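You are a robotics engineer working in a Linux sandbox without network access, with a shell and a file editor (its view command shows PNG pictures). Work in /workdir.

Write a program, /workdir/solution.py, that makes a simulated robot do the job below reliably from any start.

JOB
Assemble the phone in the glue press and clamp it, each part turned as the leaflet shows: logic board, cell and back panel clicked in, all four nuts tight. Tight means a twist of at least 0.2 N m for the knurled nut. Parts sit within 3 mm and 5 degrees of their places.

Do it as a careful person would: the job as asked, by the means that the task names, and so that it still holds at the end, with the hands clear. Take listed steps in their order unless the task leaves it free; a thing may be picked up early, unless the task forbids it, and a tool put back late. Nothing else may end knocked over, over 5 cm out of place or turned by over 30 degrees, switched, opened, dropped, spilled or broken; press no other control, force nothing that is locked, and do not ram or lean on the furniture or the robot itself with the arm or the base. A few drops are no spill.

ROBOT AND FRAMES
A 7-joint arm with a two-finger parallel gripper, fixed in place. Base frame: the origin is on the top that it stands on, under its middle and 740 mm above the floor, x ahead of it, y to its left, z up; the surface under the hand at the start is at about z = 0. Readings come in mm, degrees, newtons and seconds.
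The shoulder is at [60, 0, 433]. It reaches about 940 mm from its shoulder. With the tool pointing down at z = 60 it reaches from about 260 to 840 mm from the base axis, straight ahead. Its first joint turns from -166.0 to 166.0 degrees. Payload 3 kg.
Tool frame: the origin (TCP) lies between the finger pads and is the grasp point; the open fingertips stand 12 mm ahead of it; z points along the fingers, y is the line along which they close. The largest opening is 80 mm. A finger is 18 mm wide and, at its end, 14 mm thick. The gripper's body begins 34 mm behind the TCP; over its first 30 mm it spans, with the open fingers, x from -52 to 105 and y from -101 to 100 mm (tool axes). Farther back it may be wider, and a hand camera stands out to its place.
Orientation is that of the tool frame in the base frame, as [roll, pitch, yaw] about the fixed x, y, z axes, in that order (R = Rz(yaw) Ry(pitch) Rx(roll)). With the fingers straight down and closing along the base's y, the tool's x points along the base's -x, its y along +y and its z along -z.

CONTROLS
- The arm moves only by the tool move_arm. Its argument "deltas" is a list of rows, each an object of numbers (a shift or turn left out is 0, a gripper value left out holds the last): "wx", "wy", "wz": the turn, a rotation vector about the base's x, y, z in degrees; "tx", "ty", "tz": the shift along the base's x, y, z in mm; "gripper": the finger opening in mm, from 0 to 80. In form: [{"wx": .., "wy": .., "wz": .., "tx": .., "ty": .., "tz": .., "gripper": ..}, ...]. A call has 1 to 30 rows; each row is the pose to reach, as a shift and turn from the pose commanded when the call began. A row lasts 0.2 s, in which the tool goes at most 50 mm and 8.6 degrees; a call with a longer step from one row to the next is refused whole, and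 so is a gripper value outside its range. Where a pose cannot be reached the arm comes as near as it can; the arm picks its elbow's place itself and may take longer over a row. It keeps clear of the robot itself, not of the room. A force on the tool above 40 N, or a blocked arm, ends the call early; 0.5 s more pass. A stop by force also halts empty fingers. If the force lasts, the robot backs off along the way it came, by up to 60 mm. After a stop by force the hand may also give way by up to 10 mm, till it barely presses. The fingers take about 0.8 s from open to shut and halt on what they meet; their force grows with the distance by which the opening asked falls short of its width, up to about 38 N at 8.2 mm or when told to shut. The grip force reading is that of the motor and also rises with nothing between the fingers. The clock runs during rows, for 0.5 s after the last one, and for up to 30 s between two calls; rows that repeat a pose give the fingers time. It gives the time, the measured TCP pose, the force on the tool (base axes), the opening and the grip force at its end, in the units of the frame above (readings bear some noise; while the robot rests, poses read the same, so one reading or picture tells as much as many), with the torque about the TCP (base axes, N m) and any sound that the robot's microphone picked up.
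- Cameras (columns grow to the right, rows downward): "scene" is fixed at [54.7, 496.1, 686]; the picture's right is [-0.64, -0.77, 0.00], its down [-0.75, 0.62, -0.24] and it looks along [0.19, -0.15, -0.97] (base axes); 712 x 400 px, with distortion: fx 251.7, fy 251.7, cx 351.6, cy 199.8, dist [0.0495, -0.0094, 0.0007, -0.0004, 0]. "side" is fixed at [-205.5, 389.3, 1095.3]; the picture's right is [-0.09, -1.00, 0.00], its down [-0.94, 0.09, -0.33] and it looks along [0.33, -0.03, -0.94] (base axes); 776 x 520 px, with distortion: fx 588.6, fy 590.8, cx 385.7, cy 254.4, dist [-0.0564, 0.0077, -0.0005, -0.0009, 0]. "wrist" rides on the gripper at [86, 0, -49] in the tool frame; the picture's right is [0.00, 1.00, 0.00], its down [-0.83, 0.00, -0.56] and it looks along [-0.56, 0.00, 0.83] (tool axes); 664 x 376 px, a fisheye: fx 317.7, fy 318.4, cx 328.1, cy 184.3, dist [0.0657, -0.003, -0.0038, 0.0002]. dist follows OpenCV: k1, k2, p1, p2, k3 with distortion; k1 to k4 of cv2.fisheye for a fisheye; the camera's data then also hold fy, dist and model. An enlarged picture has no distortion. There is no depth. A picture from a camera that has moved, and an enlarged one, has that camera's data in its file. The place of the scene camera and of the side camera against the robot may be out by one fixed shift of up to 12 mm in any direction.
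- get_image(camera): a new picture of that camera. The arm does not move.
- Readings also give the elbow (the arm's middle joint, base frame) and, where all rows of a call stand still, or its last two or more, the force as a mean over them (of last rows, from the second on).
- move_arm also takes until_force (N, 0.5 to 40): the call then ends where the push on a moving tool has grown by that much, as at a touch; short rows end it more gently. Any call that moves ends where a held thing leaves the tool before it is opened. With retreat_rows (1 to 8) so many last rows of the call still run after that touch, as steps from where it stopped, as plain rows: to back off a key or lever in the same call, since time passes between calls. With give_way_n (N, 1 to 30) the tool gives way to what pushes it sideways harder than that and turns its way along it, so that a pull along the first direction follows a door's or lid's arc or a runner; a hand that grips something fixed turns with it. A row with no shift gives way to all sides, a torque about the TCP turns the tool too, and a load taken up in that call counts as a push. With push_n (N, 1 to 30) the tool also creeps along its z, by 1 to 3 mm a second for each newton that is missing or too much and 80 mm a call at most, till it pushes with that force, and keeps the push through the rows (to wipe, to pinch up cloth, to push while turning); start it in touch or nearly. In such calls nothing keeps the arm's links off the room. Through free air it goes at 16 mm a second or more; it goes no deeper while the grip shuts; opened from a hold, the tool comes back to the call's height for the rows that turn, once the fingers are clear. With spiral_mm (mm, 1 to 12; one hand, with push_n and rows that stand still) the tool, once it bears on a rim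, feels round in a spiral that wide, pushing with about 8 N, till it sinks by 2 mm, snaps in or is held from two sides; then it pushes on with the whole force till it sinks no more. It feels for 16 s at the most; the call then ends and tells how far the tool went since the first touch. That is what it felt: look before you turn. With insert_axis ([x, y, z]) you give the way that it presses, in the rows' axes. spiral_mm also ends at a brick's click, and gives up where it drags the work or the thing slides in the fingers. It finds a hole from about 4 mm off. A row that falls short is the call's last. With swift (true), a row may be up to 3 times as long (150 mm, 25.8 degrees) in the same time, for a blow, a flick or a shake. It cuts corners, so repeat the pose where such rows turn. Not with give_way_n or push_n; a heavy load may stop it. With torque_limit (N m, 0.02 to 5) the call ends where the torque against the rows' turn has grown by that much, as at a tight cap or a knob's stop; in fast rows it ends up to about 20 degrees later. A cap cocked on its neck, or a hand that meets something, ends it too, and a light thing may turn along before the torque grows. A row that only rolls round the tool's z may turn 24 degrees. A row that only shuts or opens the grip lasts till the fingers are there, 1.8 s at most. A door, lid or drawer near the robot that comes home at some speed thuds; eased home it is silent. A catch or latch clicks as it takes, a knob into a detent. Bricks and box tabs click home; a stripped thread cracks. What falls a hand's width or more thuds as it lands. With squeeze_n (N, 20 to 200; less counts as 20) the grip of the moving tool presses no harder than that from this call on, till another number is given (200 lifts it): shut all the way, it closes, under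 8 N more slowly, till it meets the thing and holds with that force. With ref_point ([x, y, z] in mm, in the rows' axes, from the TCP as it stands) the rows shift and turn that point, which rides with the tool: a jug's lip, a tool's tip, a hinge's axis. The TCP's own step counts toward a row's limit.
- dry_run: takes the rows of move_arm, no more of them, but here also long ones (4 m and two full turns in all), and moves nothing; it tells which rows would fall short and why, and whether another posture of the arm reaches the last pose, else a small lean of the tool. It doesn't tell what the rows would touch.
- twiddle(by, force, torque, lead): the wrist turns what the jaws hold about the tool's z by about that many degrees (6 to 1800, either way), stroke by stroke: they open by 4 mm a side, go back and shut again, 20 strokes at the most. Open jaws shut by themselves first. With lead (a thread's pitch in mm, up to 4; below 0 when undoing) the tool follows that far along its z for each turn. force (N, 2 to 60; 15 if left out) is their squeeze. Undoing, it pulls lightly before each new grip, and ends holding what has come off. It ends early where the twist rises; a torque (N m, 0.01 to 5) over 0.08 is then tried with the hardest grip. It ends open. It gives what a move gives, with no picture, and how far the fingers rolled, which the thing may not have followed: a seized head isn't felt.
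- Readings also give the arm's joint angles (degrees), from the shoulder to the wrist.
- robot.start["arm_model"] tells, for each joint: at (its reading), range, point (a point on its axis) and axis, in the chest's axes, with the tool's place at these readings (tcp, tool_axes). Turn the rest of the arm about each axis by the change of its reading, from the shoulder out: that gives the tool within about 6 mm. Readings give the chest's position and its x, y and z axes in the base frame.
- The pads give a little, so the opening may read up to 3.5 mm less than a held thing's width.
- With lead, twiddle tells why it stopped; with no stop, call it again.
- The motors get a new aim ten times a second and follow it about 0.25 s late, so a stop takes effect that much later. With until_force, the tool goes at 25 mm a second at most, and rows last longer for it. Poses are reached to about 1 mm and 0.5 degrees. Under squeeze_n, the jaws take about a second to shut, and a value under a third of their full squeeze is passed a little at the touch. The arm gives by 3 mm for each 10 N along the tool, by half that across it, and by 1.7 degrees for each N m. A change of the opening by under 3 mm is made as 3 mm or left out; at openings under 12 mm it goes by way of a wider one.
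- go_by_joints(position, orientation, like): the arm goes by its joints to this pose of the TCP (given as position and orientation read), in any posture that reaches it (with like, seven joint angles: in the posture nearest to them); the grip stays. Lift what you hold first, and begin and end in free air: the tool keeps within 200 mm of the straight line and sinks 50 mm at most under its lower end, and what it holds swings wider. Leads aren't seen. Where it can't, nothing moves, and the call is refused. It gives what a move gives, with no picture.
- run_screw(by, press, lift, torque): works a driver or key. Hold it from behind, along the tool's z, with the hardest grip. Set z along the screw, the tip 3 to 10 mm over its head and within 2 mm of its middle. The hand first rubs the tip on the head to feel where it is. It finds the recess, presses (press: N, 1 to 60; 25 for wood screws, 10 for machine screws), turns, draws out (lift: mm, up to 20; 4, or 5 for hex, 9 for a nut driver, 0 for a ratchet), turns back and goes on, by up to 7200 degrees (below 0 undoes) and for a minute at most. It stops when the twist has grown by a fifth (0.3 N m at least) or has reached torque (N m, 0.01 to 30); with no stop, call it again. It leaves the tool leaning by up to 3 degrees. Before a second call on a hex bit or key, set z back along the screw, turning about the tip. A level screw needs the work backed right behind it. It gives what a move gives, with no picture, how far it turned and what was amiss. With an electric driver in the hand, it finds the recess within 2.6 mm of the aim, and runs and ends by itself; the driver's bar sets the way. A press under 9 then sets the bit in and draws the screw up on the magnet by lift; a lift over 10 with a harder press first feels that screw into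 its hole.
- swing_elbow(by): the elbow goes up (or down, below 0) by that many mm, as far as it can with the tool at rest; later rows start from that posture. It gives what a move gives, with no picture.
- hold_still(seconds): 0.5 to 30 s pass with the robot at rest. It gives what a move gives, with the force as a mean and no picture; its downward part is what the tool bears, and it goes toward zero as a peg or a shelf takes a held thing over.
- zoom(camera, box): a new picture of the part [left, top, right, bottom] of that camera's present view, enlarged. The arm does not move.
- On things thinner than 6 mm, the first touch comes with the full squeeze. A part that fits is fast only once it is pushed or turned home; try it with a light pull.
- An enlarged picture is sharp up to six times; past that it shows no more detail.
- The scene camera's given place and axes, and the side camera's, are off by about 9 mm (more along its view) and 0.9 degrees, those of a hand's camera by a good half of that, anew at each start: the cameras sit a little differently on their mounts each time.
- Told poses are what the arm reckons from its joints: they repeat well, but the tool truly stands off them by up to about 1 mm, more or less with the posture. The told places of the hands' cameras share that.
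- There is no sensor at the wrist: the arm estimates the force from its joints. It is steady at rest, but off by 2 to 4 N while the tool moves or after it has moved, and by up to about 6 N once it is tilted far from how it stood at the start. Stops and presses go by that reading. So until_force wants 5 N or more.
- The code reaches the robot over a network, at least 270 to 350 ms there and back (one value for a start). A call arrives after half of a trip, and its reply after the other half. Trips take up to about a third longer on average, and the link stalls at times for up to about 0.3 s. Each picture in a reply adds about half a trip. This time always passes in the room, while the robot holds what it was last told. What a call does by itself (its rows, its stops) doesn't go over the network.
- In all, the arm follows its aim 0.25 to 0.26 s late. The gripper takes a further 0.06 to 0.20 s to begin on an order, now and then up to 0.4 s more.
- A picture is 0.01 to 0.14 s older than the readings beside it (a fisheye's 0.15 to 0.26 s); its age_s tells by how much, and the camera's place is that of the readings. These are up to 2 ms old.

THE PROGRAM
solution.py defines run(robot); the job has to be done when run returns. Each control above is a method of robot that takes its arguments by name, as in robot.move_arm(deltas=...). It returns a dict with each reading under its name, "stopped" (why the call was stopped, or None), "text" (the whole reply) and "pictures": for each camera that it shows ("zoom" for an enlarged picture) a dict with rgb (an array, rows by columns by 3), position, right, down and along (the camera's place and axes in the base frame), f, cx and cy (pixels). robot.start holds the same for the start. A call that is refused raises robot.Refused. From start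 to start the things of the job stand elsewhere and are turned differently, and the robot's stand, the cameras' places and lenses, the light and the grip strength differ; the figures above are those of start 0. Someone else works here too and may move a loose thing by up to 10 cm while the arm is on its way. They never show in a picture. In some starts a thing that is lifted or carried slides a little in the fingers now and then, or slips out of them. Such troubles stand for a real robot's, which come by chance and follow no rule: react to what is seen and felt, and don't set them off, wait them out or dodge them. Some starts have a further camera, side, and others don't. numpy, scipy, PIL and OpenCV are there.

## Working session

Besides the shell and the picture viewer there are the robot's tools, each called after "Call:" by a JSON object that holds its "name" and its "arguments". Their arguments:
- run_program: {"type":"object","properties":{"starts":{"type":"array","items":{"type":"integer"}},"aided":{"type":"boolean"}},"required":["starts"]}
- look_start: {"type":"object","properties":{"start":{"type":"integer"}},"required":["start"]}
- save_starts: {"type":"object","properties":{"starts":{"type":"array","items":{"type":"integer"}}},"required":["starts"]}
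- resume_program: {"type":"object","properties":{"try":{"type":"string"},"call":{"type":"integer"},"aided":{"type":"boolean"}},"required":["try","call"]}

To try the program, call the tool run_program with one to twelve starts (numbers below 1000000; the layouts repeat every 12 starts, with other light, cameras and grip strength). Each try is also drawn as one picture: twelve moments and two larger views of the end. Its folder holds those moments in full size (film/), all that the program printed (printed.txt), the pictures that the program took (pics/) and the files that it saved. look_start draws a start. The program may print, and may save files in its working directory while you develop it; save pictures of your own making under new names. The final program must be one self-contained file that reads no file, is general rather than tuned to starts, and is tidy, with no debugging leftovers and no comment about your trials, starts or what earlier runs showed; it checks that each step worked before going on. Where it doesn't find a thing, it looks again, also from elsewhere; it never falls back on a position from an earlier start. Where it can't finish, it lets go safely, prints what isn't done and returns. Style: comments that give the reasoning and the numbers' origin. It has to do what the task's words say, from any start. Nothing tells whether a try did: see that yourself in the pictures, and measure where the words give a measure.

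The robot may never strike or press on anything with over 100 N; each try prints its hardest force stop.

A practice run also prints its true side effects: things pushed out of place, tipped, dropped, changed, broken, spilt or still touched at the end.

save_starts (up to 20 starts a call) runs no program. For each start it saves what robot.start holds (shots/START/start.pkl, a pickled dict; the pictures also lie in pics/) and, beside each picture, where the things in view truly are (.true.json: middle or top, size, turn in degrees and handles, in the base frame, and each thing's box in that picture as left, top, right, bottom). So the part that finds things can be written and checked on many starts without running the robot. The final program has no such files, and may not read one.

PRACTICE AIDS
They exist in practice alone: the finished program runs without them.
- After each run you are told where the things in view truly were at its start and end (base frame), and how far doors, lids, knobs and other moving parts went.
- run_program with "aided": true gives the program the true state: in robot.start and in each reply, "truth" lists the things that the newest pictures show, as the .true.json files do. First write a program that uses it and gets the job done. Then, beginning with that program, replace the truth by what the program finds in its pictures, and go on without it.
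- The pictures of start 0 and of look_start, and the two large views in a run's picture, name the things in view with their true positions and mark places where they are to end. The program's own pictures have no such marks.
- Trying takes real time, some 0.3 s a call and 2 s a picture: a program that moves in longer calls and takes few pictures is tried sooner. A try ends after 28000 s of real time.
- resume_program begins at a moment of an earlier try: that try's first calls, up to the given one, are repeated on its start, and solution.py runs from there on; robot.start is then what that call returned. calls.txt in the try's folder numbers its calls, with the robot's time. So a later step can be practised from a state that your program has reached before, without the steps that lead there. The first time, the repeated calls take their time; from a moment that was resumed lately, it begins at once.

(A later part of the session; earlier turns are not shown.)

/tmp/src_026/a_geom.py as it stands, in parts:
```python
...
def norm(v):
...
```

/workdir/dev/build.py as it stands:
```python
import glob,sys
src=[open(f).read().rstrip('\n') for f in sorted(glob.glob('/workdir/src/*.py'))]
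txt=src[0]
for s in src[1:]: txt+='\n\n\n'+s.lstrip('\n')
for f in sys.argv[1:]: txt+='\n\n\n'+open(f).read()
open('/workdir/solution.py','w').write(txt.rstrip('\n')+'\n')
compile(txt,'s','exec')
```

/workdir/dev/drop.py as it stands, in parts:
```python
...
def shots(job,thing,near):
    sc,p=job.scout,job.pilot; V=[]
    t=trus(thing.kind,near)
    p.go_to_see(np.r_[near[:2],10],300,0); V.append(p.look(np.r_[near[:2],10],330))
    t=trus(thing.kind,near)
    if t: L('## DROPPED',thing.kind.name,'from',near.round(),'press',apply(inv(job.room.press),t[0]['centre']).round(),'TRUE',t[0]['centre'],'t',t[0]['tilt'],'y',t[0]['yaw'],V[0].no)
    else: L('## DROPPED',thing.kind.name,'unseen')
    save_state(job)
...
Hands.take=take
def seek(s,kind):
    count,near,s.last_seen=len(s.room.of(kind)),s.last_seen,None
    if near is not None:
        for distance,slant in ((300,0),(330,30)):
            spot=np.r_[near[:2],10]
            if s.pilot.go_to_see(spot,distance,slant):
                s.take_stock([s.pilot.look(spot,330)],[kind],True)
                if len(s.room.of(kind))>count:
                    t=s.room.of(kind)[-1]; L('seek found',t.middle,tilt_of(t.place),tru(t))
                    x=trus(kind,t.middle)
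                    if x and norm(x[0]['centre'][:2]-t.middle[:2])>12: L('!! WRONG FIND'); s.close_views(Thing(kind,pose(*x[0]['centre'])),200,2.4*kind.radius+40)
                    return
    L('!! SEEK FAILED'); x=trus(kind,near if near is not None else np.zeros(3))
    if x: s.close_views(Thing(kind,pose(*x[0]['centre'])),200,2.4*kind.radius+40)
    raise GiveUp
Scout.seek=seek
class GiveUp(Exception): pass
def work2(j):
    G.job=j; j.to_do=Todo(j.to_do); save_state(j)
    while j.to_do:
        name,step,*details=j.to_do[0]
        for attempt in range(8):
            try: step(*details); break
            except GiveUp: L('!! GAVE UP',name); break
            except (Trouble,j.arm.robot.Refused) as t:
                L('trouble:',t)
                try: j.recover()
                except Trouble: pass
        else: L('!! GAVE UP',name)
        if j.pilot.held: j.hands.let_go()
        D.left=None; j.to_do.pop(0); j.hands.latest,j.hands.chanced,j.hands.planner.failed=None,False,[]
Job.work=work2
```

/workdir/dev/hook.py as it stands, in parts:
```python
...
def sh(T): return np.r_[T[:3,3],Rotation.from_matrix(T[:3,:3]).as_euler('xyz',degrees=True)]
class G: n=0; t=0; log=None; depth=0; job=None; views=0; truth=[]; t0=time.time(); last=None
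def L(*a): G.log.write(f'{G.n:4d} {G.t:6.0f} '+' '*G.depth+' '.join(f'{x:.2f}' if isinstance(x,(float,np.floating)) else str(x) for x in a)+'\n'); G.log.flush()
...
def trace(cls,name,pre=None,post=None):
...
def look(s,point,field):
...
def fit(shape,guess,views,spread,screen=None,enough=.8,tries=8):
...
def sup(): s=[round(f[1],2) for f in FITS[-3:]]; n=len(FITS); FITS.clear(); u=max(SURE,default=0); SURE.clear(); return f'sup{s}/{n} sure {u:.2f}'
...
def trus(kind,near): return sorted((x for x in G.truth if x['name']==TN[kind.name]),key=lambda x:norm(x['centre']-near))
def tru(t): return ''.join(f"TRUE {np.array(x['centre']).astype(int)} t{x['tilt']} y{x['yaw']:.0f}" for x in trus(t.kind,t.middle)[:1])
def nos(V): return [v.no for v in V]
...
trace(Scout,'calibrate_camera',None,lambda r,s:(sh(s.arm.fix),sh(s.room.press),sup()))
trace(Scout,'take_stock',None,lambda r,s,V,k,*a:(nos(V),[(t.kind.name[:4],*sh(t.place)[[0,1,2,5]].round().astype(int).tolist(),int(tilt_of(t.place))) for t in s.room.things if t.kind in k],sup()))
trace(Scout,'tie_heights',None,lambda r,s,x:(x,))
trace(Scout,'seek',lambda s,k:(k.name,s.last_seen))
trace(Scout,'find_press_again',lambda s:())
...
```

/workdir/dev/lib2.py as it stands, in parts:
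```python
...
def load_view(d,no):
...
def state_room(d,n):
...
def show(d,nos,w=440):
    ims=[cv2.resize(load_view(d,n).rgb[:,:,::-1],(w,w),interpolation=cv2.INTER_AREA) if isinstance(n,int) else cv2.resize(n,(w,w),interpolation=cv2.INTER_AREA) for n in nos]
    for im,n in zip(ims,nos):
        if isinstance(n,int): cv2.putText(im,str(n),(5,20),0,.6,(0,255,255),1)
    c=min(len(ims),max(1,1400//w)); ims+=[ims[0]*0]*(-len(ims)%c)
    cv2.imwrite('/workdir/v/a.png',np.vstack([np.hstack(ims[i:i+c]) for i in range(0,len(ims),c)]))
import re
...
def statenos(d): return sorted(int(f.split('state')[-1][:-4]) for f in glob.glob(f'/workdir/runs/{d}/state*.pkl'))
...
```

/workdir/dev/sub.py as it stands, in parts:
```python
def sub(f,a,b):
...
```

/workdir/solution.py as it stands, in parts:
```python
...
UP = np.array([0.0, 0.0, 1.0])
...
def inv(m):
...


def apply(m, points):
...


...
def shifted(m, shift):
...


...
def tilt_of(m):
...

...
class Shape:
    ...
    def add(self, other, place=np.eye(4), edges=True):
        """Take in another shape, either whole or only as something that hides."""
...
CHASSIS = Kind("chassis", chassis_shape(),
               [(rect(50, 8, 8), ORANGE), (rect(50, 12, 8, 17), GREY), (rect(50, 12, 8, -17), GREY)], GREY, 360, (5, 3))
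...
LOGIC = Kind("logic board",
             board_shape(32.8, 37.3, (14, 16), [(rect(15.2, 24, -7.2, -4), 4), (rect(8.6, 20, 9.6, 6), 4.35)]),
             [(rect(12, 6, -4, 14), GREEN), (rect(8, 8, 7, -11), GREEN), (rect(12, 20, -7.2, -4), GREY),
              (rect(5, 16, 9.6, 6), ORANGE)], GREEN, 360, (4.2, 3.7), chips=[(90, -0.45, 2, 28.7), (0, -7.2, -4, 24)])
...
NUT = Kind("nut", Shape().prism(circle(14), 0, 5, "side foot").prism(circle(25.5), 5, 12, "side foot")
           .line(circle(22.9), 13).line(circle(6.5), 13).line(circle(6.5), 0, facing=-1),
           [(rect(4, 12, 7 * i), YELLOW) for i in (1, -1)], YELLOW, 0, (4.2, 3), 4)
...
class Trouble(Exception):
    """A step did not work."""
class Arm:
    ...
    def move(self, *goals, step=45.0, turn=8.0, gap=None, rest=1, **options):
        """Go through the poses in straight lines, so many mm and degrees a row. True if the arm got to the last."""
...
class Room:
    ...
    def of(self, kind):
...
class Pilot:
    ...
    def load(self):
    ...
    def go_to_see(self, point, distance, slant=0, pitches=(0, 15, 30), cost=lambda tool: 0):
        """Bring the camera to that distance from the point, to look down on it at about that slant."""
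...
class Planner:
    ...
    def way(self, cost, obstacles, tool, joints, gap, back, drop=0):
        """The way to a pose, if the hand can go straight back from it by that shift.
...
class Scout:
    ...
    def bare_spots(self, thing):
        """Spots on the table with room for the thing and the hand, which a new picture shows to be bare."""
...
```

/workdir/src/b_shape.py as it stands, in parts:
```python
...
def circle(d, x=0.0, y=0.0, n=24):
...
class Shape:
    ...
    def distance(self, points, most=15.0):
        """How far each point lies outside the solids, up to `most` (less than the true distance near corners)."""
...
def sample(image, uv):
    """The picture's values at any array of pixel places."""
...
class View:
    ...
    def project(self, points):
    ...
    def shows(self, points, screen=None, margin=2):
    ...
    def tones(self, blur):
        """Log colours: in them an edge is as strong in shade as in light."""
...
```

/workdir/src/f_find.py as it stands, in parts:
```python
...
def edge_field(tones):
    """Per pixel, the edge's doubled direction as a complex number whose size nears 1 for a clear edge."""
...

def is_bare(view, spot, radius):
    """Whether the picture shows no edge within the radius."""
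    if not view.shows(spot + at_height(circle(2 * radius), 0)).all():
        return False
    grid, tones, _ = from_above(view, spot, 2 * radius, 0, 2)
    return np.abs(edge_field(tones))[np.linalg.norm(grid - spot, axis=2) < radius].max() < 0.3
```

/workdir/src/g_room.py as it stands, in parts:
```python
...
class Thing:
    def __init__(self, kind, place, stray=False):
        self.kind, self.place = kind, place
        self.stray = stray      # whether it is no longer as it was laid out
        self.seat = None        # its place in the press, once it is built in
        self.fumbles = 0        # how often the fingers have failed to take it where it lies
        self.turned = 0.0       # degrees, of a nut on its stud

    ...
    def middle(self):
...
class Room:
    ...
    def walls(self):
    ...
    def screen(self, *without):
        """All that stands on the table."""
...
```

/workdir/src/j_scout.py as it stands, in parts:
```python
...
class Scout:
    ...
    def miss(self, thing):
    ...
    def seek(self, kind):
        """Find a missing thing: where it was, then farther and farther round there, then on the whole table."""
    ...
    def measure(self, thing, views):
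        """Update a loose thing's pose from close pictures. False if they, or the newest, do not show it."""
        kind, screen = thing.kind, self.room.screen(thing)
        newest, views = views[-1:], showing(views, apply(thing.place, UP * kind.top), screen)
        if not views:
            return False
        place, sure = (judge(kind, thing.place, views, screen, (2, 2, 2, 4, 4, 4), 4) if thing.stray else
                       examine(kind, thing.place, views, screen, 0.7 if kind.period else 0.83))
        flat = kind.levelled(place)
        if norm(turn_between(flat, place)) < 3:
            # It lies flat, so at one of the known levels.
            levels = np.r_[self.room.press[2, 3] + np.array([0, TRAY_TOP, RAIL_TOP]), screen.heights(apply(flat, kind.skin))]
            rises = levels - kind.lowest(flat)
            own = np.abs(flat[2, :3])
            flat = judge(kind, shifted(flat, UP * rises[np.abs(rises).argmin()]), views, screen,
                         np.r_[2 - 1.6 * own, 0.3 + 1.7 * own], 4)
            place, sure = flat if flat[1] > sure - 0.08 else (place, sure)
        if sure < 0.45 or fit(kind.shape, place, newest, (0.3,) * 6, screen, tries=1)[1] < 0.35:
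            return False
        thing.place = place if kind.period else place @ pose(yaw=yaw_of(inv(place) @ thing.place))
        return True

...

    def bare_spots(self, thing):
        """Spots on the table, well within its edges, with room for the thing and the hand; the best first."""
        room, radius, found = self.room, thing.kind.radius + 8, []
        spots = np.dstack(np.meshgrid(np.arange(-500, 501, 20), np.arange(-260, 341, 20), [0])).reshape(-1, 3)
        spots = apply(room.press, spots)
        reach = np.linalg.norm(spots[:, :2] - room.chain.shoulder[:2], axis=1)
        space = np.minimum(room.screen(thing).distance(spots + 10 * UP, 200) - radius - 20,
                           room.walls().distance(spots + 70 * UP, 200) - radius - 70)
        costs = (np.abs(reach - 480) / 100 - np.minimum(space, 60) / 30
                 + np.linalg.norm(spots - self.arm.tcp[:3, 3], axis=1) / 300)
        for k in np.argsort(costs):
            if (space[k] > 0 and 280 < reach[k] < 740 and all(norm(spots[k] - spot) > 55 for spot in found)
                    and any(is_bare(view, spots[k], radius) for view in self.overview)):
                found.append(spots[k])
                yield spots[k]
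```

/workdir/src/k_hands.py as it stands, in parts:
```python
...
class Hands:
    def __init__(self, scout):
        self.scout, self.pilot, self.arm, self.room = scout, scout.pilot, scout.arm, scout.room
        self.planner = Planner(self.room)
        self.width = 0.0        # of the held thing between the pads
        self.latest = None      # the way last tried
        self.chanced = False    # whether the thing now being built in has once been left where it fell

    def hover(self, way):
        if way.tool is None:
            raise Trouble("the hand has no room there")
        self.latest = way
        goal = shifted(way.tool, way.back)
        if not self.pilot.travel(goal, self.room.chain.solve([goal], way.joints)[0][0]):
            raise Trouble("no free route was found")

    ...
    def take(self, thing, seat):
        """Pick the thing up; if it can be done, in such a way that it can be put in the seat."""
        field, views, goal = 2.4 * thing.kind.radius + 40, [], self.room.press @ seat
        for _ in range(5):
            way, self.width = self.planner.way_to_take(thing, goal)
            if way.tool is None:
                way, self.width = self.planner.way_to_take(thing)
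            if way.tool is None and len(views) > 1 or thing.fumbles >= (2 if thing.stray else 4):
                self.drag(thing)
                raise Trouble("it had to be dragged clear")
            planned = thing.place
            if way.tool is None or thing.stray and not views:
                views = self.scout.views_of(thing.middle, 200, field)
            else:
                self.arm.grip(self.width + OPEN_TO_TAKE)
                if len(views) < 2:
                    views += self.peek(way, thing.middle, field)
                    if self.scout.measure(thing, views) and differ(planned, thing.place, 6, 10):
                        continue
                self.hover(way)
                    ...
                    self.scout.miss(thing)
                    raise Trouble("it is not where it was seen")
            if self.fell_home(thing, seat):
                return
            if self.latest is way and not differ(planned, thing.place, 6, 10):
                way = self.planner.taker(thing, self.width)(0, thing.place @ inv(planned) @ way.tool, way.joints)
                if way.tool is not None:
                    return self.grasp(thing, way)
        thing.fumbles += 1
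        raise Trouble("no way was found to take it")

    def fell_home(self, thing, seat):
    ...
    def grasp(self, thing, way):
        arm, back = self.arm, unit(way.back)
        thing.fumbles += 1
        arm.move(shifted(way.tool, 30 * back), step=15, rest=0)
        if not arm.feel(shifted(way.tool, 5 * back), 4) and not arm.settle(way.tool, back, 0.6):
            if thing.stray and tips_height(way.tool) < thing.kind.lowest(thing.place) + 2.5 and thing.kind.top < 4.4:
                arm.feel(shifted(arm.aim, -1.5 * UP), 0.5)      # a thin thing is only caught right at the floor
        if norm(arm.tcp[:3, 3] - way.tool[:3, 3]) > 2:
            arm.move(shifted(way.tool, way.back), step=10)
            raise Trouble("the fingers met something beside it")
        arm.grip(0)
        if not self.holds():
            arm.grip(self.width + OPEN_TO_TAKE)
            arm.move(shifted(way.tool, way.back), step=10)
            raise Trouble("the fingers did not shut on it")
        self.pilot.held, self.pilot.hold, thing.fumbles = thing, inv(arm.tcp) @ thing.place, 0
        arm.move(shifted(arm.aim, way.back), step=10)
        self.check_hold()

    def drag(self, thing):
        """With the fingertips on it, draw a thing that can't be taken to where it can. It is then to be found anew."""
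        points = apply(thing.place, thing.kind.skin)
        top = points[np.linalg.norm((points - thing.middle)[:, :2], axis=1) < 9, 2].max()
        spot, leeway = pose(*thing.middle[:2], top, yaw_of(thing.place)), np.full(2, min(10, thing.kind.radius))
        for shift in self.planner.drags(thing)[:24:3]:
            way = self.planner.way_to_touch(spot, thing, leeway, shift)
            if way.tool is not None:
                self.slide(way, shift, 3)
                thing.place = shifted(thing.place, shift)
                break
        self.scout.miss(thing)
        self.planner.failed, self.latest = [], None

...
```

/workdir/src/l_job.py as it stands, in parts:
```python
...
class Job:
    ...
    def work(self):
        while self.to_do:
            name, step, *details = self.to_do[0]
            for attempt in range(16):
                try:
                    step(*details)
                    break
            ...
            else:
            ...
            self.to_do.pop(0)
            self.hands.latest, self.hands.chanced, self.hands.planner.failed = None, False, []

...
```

```bash
cd /workdir; cat > /tmp/e2.py <<'EOF'
exec(open('dev/sub.py').read())
p='src/k_hands.py'
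sub(p,'''        self.latest = None      # the way last tried
        self.chanced = False    # whether the thing now being built in has once been left where it fell
''','''        self.begin_step()

    def begin_step(self):
        self.latest = None      # the way last tried
        self.chanced = False    # whether the thing has once been left where it fell
        self.fumbles = 0        # how often the fingers have failed to take it where it lies
        self.planner.failed = []
''')
sub(p,"thing.fumbles >= (2 if thing.stray else 4)","self.fumbles >= (2 if thing.stray else 4)")
sub(p,"if way.tool is None or thing.stray and not views:","if way.tool is None:")
sub(p,'''        thing.fumbles += 1
        raise Trouble("no way was found to take it")
''','''        self.fumble(thing, "no way was found to take it")

    def fumble(self, thing, why):
        self.fumbles += 1
        if thing.stray:         # it may have toppled
            self.scout.miss(thing)
        raise Trouble(why)
''')
sub(p,'''        thing.fumbles += 1
        arm.move(shifted(way.tool, 30''','''        arm.move(shifted(way.tool, 30''')
sub(p,'''raise Trouble("the fingers met something beside it")''','''self.fumble(thing, "the fingers met something beside it")''')
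sub(p,'''raise Trouble("the fingers did not shut on it")''','''self.fumble(thing, "the fingers did not shut on it")''')
sub(p,"self.pilot.held, self.pilot.hold, thing.fumbles = thing,","self.pilot.held, self.pilot.hold, self.fumbles = thing,")
sub(p,"self.planner.failed, self.latest = [], None","self.planner.failed, self.latest, self.fumbles = [], None, 0")
sub('src/g_room.py','''        self.fumbles = 0        # how often the fingers have failed to take it where it lies
''','')
sub('src/l_job.py',"self.hands.latest, self.hands.chanced, self.hands.planner.failed = None, False, []","self.hands.begin_step()")
sub('src/j_scout.py',"if sure < 0.45 or fit(","if sure < (0.33 if thing.stray else 0.45) or fit(")
p='dev/hook.py'
s=open(p).read()
a=s.index("trace(Scout,'take_stock'"); b=s.index("trace(Scout,'tie_heights'")
s=s[:a]+'''trace(Scout,'survey',None,lambda r,s,*a:(nos(s.overview),[(t.kind.name[:4],*sh(t.place)[[0,1,2,5]].round().astype(int).tolist(),int(tilt_of(t.place))) for t in s.room.things],sup()))
def trup(k,p): return ''.join(f"TRUE {np.array(x['centre']).astype(int)} t{x['tilt']} y{x['yaw']:.0f}" for x in trus(k,p)[:1])
trace(Scout,'locate',None,lambda r,s,k,p,V:(nos(V),p.round(),'none' if r[0] is None else f'{apply(r[0],k.middle).round()} t{tilt_of(r[0]):.0f} merit {r[1]:.2f}',trup(k,p)))
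trace(Scout,'leads',lambda s,k,V:(nos(V),),lambda r,*a:(np.round(r).tolist(),))
'''+s[b:]
s=s.replace("trace(Scout,'seek',lambda s,k:(k.name,s.last_seen))","trace(Scout,'seek',lambda s,k:(k.name,None if s.last_seen is None else s.last_seen[:3,3]),lambda r,s,k:('FOUND',s.room.things[-1].middle.round(),round(tilt_of(s.room.things[-1].place)),tru(s.room.things[-1]),sup()))")
open(p,'w').write(s)
p='dev/drop.py'
s=open(p).read()
a=s.index("def seek(s,kind):"); b=s.index("class GiveUp")
s=s[:a]+'''_scan=Scout.scan
def scan(s,attempt):
    if G.job is not None and attempt>0: L('!! SEEK FAILED'); raise GiveUp
    _scan(s,attempt)
Scout.scan=scan
'''+s[b:]
s=s.replace("j.hands.latest,j.hands.chanced,j.hands.planner.failed=None,False,[]","j.hands.begin_step()")
s=s.replace("""    sc,p=job.scout,job.pilot; V=[]
    t=trus(thing.kind,near)
    p.go_to_see(np.r_[near[:2],10],300,0); V.append(p.look(np.r_[near[:2],10],330))
""","""    sc,p=job.scout,job.pilot; V=[p.look(np.r_[near[:2],10],330)]
""")
open(p,'w').write(s)
EOF
python3 /tmp/e2.py; python3 dev/build.py; python3 -m pyflakes solution.py 2>&1 | head; cat dev/lib.py | head -50
```

```text
python3.13: No module named pyflakes
import sys,pickle,glob,time,json
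sys.path.insert(0,'/workdir/dev')
for _f in sorted(glob.glob('/workdir/src/*.py')): exec(compile(open(_f).read(),_f,'exec'))
from mont import mont
from scipy.optimize import least_squares
np.set_printoptions(precision=2,suppress=True,linewidth=170)
def load(f): return pickle.load(open(sorted(glob.glob(f))[-1],'rb'))
def sh(T): return np.r_[T[:3,3],Rotation.from_matrix(T[:3,:3]).as_euler('xyz',degrees=True)]
def over(v,*ov,im=None,col=(0,255,0),step=.5):
    im=v.rgb[:,:,::-1].copy() if im is None else im
    for s,T in ov:
        uv=v.project(apply(T,s.seen(apply(inv(T),v.eye),step)[0])); uv=np.rint(uv[v.inside(uv)]).astype(int); im[uv[:,1],uv[:,0]]=col
    return im
TN={'chassis':'phone chassis','camera':'rear camera','buzzer':'buzzer motor','speaker':'ringer speaker','port board':'port board','logic board':'logic board','cell':'pouch cell','back panel':'back panel','pressure plate':'pressure plate','bar':'clamp bar','sleeve':'stop sleeve','nut':'knurled nut'}
def truth(layout,kind):
    out={}
    for f in glob.glob(f'/workdir/shots/{layout%12}/pics/*.true.json'):
        for t in json.load(open(f))['things']:
            if t['name']==TN[kind.name]: out[tuple(t['centre'])]=pose(*t['centre'][:2],t['foot_top_z'][0],t['yaw'])
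    return [out[k] for k in sorted(out)]
def mkview(d):
    if isinstance(d,list): return [mkview(x) for x in d]
    if not isinstance(d,dict): return d
    v=View.__new__(View); v.__dict__.update(d); v._tones={}; v.hand=Shape(); v.hand.solids=d.get('solids',[]); v.hand.boxes=d.get('boxes',np.tile([[-1e4]*3,[1e4]*3],(len(v.hand.solids),1,1))); return v
def survey(n): return {k:mkview(x) for k,x in load(f'/workdir/runs/*_start{n}/survey.pkl').items()}
def mkroom(n):
    S=survey(n); room=Room(load(f'/workdir/shots/{n}/start.pkl')); P=S['P']; P=pose(*P[:2,3],0,yaw_of(P))
    if n in(2,9): P=pose(450,-230,0,180)
    room.press=P; v=S['leaf']; v.camera=v.told@S['fix']; L=S['Lf'] if n in(0,2,9) else fit(LEAFLET,S['Lf'],[v]+S['scan'],(6,6,.5,.2,.2,1.5),stand_shape())[0]; room.set_leaflet(L,4); room.leaf=L
    old=load(f'/tmp/sight_all.pkl')[n]
    for k in KINDS:
        L=[T for s,T in old['nut'][:4]] if k is NUT else [shifted(T,-UP*.0) for T in truth(n,k)]
        for T in L:
            if k is NUT and tilt_of(T)<24: T=pose(*T[:2,3],8*(T[2,3]>4),0)
            if k.period: T=pose(*T[:2,3],16,yaw_of(T))
            room.things.append(Thing(k,T))
    return room
```

```bash
cd /workdir; ls runs | tail -32 | tr '\n' ' '; cat > dev/names.py <<'EOF'
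import ast,builtins,sys,re
src=open('/workdir/solution.py').read(); t=ast.parse(src)
defined=set(dir(builtins))
for n in ast.walk(t):
    if isinstance(n,(ast.FunctionDef,ast.ClassDef)): defined.add(n.name)
    elif isinstance(n,ast.Name) and isinstance(n.ctx,ast.Store): defined.add(n.id)
    elif isinstance(n,ast.arg): defined.add(n.arg)
    elif isinstance(n,ast.alias): defined.add((n.asname or n.name).split('.')[0])
    elif isinstance(n,ast.ExceptHandler) and n.name: defined.add(n.name)
print('undefined',{n.id for n in ast.walk(t) if isinstance(n,ast.Name) and n.id not in defined})
attrs={n.attr for n in ast.walk(t) if isinstance(n,ast.Attribute) and isinstance(n.ctx,ast.Store)}|defined
print('odd attrs',sorted({n.attr for n in ast.walk(t) if isinstance(n,ast.Attribute) and n.attr not in attrs and not(isinstance(n.value,ast.Name) and n.value.id in('np','cv2','fft'))}))
print('unused',[n.name for n in ast.walk(t) if isinstance(n,(ast.FunctionDef,ast.ClassDef)) and len(re.findall(r'\b%s\b'%n.name,src))<2])
print('long',[i+1 for i,l in enumerate(src.split('\n')) if len(l)>120], len(src.split('\n')))
EOF
python3 dev/names.py
cat > dev/t16.py <<'EOF'
exec(open('/workdir/dev/lib2.py').read())
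for d in sorted(glob.glob('/workdir/runs/02[56]*')):
    d=d.split('/')[-1]; n=statenos(d)
    if not n: continue
    room=state_room(d,n[0]); st=pickle.load(open(f'/workdir/runs/{d}/state{n[0]}.pkl','rb'))
    sc=Scout.__new__(Scout); sc.room=room; sc.overview=[load_view(d,k) for k in st['overview']]
    class A: tcp=shifted(room.press,UP*80)
    sc.arm=A; line=''
    for k in (CHASSIS,LOGIC,NUT):
        t=time.time(); th=room.of(k)[0]; sp=list(__import__('itertools').islice(sc.bare_spots(th),12))
        line+=f' {k.name[:4]} {len(sp)} {[apply(inv(room.press),s)[:2].round().astype(int).tolist() for s in sp[:2]]} {time.time()-t:.0f}s'
    print(d,line)
EOF
OMP_NUM_THREADS=1 python3 dev/t16.py
```

```text
017_start3 017_start4 017_start5 017_start6 017_start7 017_start8 017_start9 018_start10 018_start7 019_start10 020_start10 020_start11 022_start0 022_start5 022_start6 022_start8 023_start5 024_start8 025_start11 025_start3 025_start4 025_start5 025_start7 025_start8 025_start9 026_start1 026_start13 026_start2 026_start22 026_start4 026_start8 027_start8 undefined set()
odd attrs ['Refused', 'T', '_replace', 'append', 'argmax', 'argmin', 'as_euler', 'as_matrix', 'as_rotvec', 'astype', 'clip', 'conj', 'copy', 'default_rng', 'from_euler', 'from_matrix', 'fun', 'get', 'imag', 'join', 'mean', 'move_arm', 'permutation', 'pop', 'prod', 'random', 'ravel', 'real', 'remove', 'reshape', 'sort', 'splitlines', 'startswith', 'tolist', 'transpose', 'values', 'zoom']
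unused []
long [449, 514, 920, 928, 976, 977, 986, 1478, 1542, 1596, 1800, 1806, 2217] 2292
025_start11  chas 1 [[500, 280]] 0s logi 12 [[-20, -180], [-60, -140]] 1s nut 12 [[-60, -160], [-20, -200]] 0s
025_start3  chas 2 [[-100, -220], [500, 260]] 0s logi 12 [[-120, -180], [-120, -240]] 0s nut 12 [[-120, -180], [-120, -240]] 0s
025_start4  chas 0 [] 1s logi 12 [[-140, -180], [-140, -240]] 0s nut 12 [[-140, -180], [-140, -240]] 0s
025_start5  chas 0 [] 0s logi 12 [[380, 280], [440, 280]] 0s nut 12 [[-60, -180], [-160, -240]] 0s
025_start7  chas 0 [] 0s logi 12 [[200, -260], [260, -260]] 0s nut 12 [[-380, 280], [240, -260]] 0s
025_start9  chas 0 [] 0s logi 12 [[-100, -260], [-140, -220]] 0s nut 12 [[-80, -260], [-140, -220]] 0s
026_start1  chas 0 [] 0s logi 12 [[-120, -240], [-140, -180]] 0s nut 12 [[-120, -180], [-120, -240]] 0s
026_start13  chas 1 [[-300, -220]] 0s logi 12 [[-120, -200], [-100, -260]] 0s nut 12 [[-120, -180], [-120, -240]] 0s
026_start2  chas 0 [] 0s logi 12 [[-80, -200], [-80, -260]] 0s nut 12 [[-80, -180], [-80, -240]] 0s
026_start22  chas 0 [] 0s logi 12 [[-80, -260], [-60, -200]] 0s nut 12 [[-80, -180], [-80, -240]] 0s
026_start4  chas 1 [[480, 280]] 0s logi 12 [[-140, -180], [-140, -240]] 0s nut 12 [[-140, -180], [-140, -240]] 0s
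026_start8  chas 5 [[-340, 260], [500, -180]] 0s logi 12 [[360, -260], [-340, 260]] 0s nut 12 [[-320, 260], [360, -140]] 0s
```

```bash
cd /workdir; cat > dev/t17.py <<'EOF'
exec(open('/workdir/dev/lib2.py').read())
ims=[]
for d in sys.argv[1:]:
    n=statenos(d); room=state_room(d,n[0]); st=pickle.load(open(f'/workdir/runs/{d}/state{n[0]}.pkl','rb'))
    V=[load_view(d,k) for k in st['overview']]
    g=np.dstack(np.meshgrid(np.arange(-700,700,2.),np.arange(480,-420,-2.),[0.])); G=apply(room.press,g)
    im=np.zeros(G.shape,np.uint8); best=np.full(G.shape[:2],1e9); edge=np.ones(G.shape[:2])
    for v in V:
        uv=v.project(G); ok=v.shows(G.reshape(-1,3)).reshape(best.shape); r=np.linalg.norm(uv-v.size/2,axis=2)+1e9*~ok
        im[r<best]=sample(v.rgb,uv)[r<best]; best=np.minimum(best,r)
        e=np.abs(edge_field(cv2.GaussianBlur(sample(v.tones(1.0),uv),(0,0),.5))); edge=np.minimum(edge,np.where(ok,e,1))
    im[(edge>.3)&(best<1e8)]=(255,0,255)
    def px(p): q=apply(inv(room.press),p); return int((q[0]+700)/2),int((480-q[1])/2)
    for r in (280,740): cv2.circle(im,px(room.chain.shoulder),r//2,(255,255,0),1)
    ims.append(im[:,:,::-1])
cv2.imwrite('/workdir/v/a.png',np.vstack([np.hstack(ims[i:i+2]) for i in range(0,len(ims),2)]))
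EOF
python3 dev/t17.py 026_start8 025_start5 025_start7 026_start2
```

```text
(no output)
```

View /workdir/v/a.png

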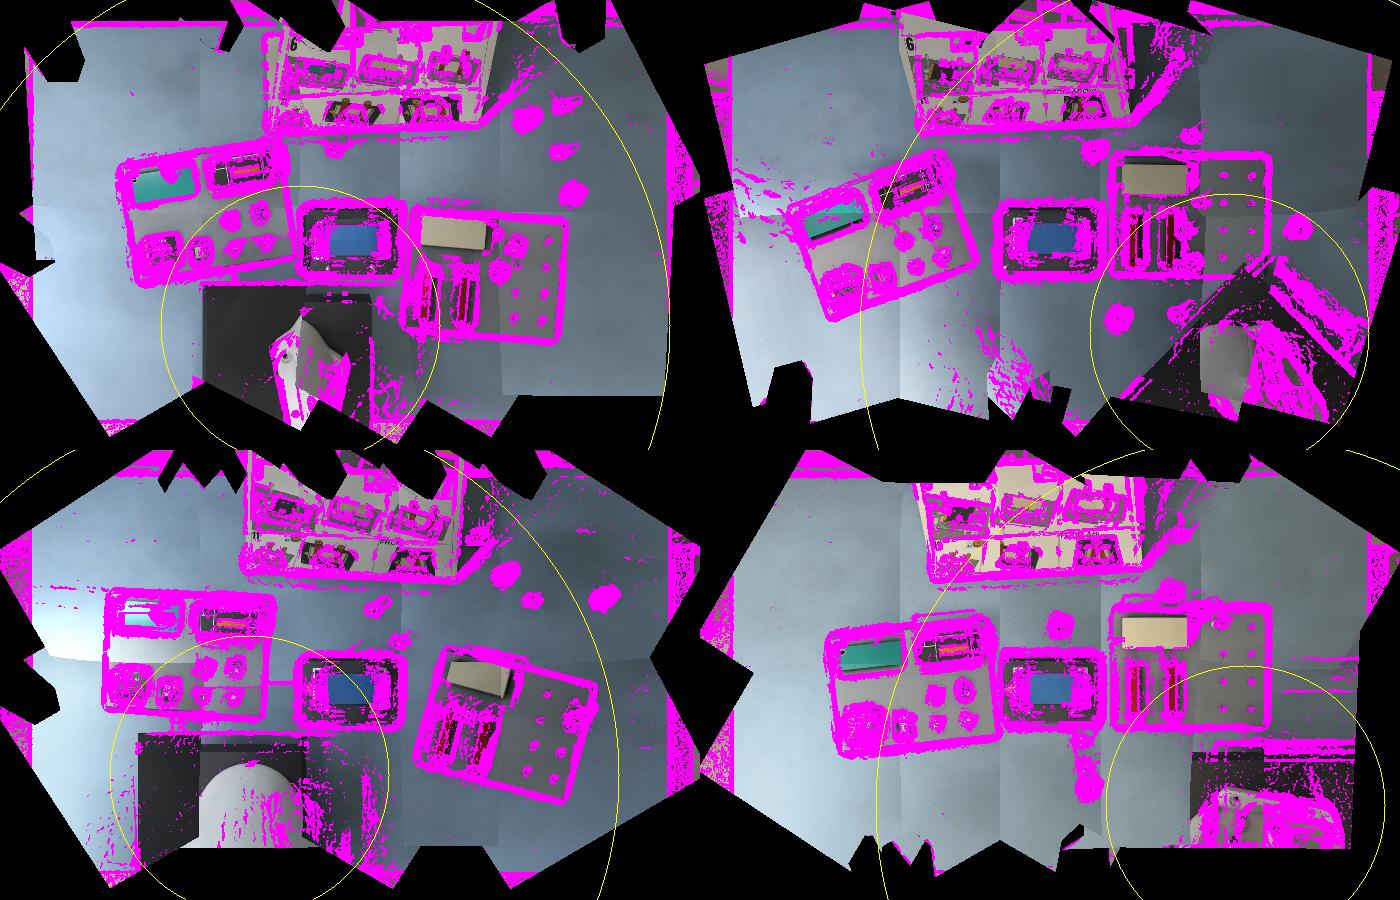

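```bash
cd /workdir; cat > /tmp/e3.py <<'EOF'
p='src/f_find.py'; s=open(p).read()
s=s[:s.index("def is_bare(")]+'''def bareness(views, grid):
    """For each point of a level grid, the number of cells to the nearest edge or unseen point."""
    edges = np.ones(grid.shape[:2])
    for view in views:
        # Edges are widened, for raised ones are displaced. Glare makes speckles, but not in all the pictures.
        seen = cv2.dilate(np.abs(edge_field(sample(view.tones(3), view.project(grid)))), np.ones((3, 3)))
        edges = np.minimum(edges, np.where(view.shows(grid.reshape(-1, 3)).reshape(edges.shape), seen, 1))
    return cv2.distanceTransform(np.pad(np.uint8(edges < 0.6), 1), cv2.DIST_L2, 5)[1:-1, 1:-1]
'''
open(p,'w').write(s)
p='src/j_scout.py'; s=open(p).read()
s=s[:s.index("    def bare_spots(")]+'''    def bare_spots(self, thing):
        """Spots on the table, well within its edges, with room for the thing and the hand; the best first."""
        room, radius, found = self.room, thing.kind.radius, []
        grid = apply(room.press, np.dstack(np.meshgrid(np.arange(-590, 590, 4), np.arange(-320, 400, 4), [0])))
        spots, bare = grid[::4, ::4].reshape(-1, 3), 4 * bareness(self.overview, grid)[::4, ::4].ravel()
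        reach = np.linalg.norm(spots[:, :2] - room.chain.shoulder[:2], axis=1)
        space = np.min([bare, room.screen(thing).distance(spots + 10 * UP, 200) - 20,
                        room.walls().distance(spots + 70 * UP, 200) - 70], axis=0) - radius
        costs = (np.abs(reach - 480) / 100 - np.minimum(space, 60) / 30
                 + np.linalg.norm(spots - self.arm.tcp[:3, 3], axis=1) / 300)
        for k in np.argsort(costs):
            if space[k] > 2 and 280 < reach[k] < 740 and all(norm(spots[k] - spot) > 55 for spot in found):
                found.append(spots[k])
        return found[:12]
'''
open(p,'w').write(s)
EOF
python3 /tmp/e3.py; OMP_NUM_THREADS=1 python3 dev/t16.py
cat > dev/t17.py <<'EOF'
exec(open('/workdir/dev/lib2.py').read())
ims=[]
for d in sys.argv[1:]:
    n=statenos(d); room=state_room(d,n[0]); st=pickle.load(open(f'/workdir/runs/{d}/state{n[0]}.pkl','rb'))
    V=[load_view(d,k) for k in st['overview']]
    g=np.dstack(np.meshgrid(np.arange(-700,700,4.),np.arange(480,-420,-4.),[0.])); G=apply(room.press,g)
    im=np.zeros(G.shape,np.uint8); best=np.full(G.shape[:2],1e9)
    for v in V:
        uv=v.project(G); ok=v.shows(G.reshape(-1,3)).reshape(best.shape); r=np.linalg.norm(uv-v.size/2,axis=2)+1e9*~ok
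        im[r<best]=sample(v.rgb,uv)[r<best]; best=np.minimum(best,r)
    im[(bareness(V,G)==0)&(best<1e8),::2]=220
    def px(p): q=apply(inv(room.press),p); return int((q[0]+700)/4),int((480-q[1])/4)
    sc=Scout.__new__(Scout); sc.room=room; sc.overview=V
    class A: tcp=shifted(room.press,UP*80)
    sc.arm=A
    for k,c in((CHASSIS,(255,255,0)),(NUT,(0,255,0))):
        for s in sc.bare_spots(room.of(k)[0])[:5]: cv2.circle(im,px(s),int(k.radius/4),c,1)
    ims.append(im[:,:,::-1])
cv2.imwrite('/workdir/v/a.png',np.vstack([np.hstack(ims[i:i+3]) for i in range(0,len(ims),3)]))
EOF
python3 dev/t17.py 026_start8 025_start5 025_start7 026_start2 025_start4 025_start9
```

```text
025_start11  chas 1 [[498, 272]] 1s logi 12 [[498, 272], [-46, -144]] 1s nut 12 [[-46, -144], [498, 272]] 1s
025_start3  chas 3 [[-94, -208], [482, 272]] 1s logi 12 [[-94, -176], [-110, -240]] 1s nut 12 [[-110, -192], [-110, -256]] 1s
025_start4  chas 9 [[-142, -208], [-94, -176]] 1s logi 12 [[-142, -176], [-142, -240]] 1s nut 12 [[-126, -160], [-142, -224]] 1s
025_start5  chas 7 [[466, 272], [402, 272]] 1s logi 12 [[354, 288], [418, 288]] 1s nut 12 [[354, 288], [2, 128]] 1s
025_start7  chas 4 [[-366, 288], [-430, 288]] 1s logi 12 [[-366, 288], [-430, 288]] 1s nut 12 [[-366, 288], [274, -256]] 1s
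025_start9  chas 5 [[-126, -224], [66, -192]] 1s logi 12 [[-126, -224], [-62, -240]] 1s nut 12 [[-94, -240], [-158, -224]] 1s
026_start1  chas 8 [[-126, -192], [-190, -208]] 1s logi 12 [[-126, -192], [290, 272]] 1s nut 12 [[-126, -176], [-94, -224]] 1s
026_start13  chas 8 [[-126, -208], [-190, -224]] 1s logi 12 [[-126, -192], [-78, -224]] 1s nut 12 [[-126, -176], [-126, -240]] 1s
026_start2  chas 11 [[-78, -208], [-142, -208]] 1s logi 12 [[-94, -192], [-46, -224]] 1s nut 12 [[-78, -176], [-110, -224]] 1s
026_start22  chas 2 [[-62, -224], [-318, -240]] 1s logi 12 [[-62, -224], [-46, -160]] 1s nut 12 [[-78, -240], [-46, -192]] 1s
026_start4  chas 8 [[-142, -192], [-78, -176]] 1s logi 12 [[-142, -176], [-78, -176]] 1s nut 12 [[-126, -160], [-142, -224]] 1s
026_start8  chas 12 [[-334, 272], [-398, 272]] 1s logi 12 [[-334, 272], [-398, 272]] 1s nut 12 [[-334, 256], [274, 128]] 1s
```

View /workdir/v/a.png

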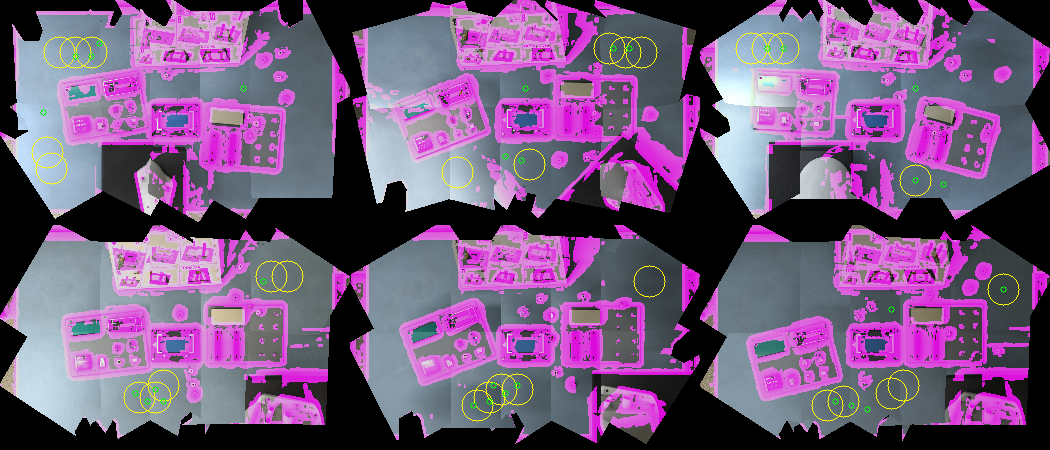

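```bash
cd /workdir; rm -rf /tmp/src_028; cp -r src /tmp/src_028; python3 dev/build.py dev/hook.py; cat dev/sum.py; df -h /workdir | tail -1; du -sh runs
```

```text
"""condensed view of run logs: python3 dev/sum.py 022"""
import sys,glob,re
for d in sorted(glob.glob(f'/workdir/runs/{sys.argv[1]}*')):
    L=open(d+'/log.txt').read().split('\n'); print('#',d.split('/')[-1],L[-2][:70]); last=None; cur=''
    turns=[]
    for l in L:
        b=l[12:].strip()
        if b.startswith('take ') and not b.startswith('take raised'): cur=b[5:]
        if b.startswith('tighten ->'): turns.append(int(float(b.split()[2])))
        odd=(b.startswith('!') and 'heard: snap' not in b and not b.startswith(('! take raised','! put raised')) or b.startswith(('! take raised','! put raised')) and 'raised' not in (last or '')
             or b.startswith(('rub','seek','set_aside','find_press_again','Traceback')) or b.startswith(('measure_hold -> False','measure_press -> False','clicks -> False')) or b.startswith('inspect') and 'None' in b)
        if b.startswith('measure_hold -> True'):
            x=[float(t) for t in re.findall(r'\] \[([^\]]*)\]',b)[0].split()]
            odd=max(map(abs,x[:3]))>2 or max(map(abs,x[3:5]))>3
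        if odd and b!=last: print('  ',l[:5],cur[:7],b[:125]); last=b
        elif not odd and b.startswith(('take','==')): last=None if b.startswith('==') or 'raised' in (last or '') and 0 else last
    print('   turns',turns,'snaps',sum('heard: snap' in l for l in L))
/dev/vda        252G  6.9G   75G   9% /
5.4G	runs
```

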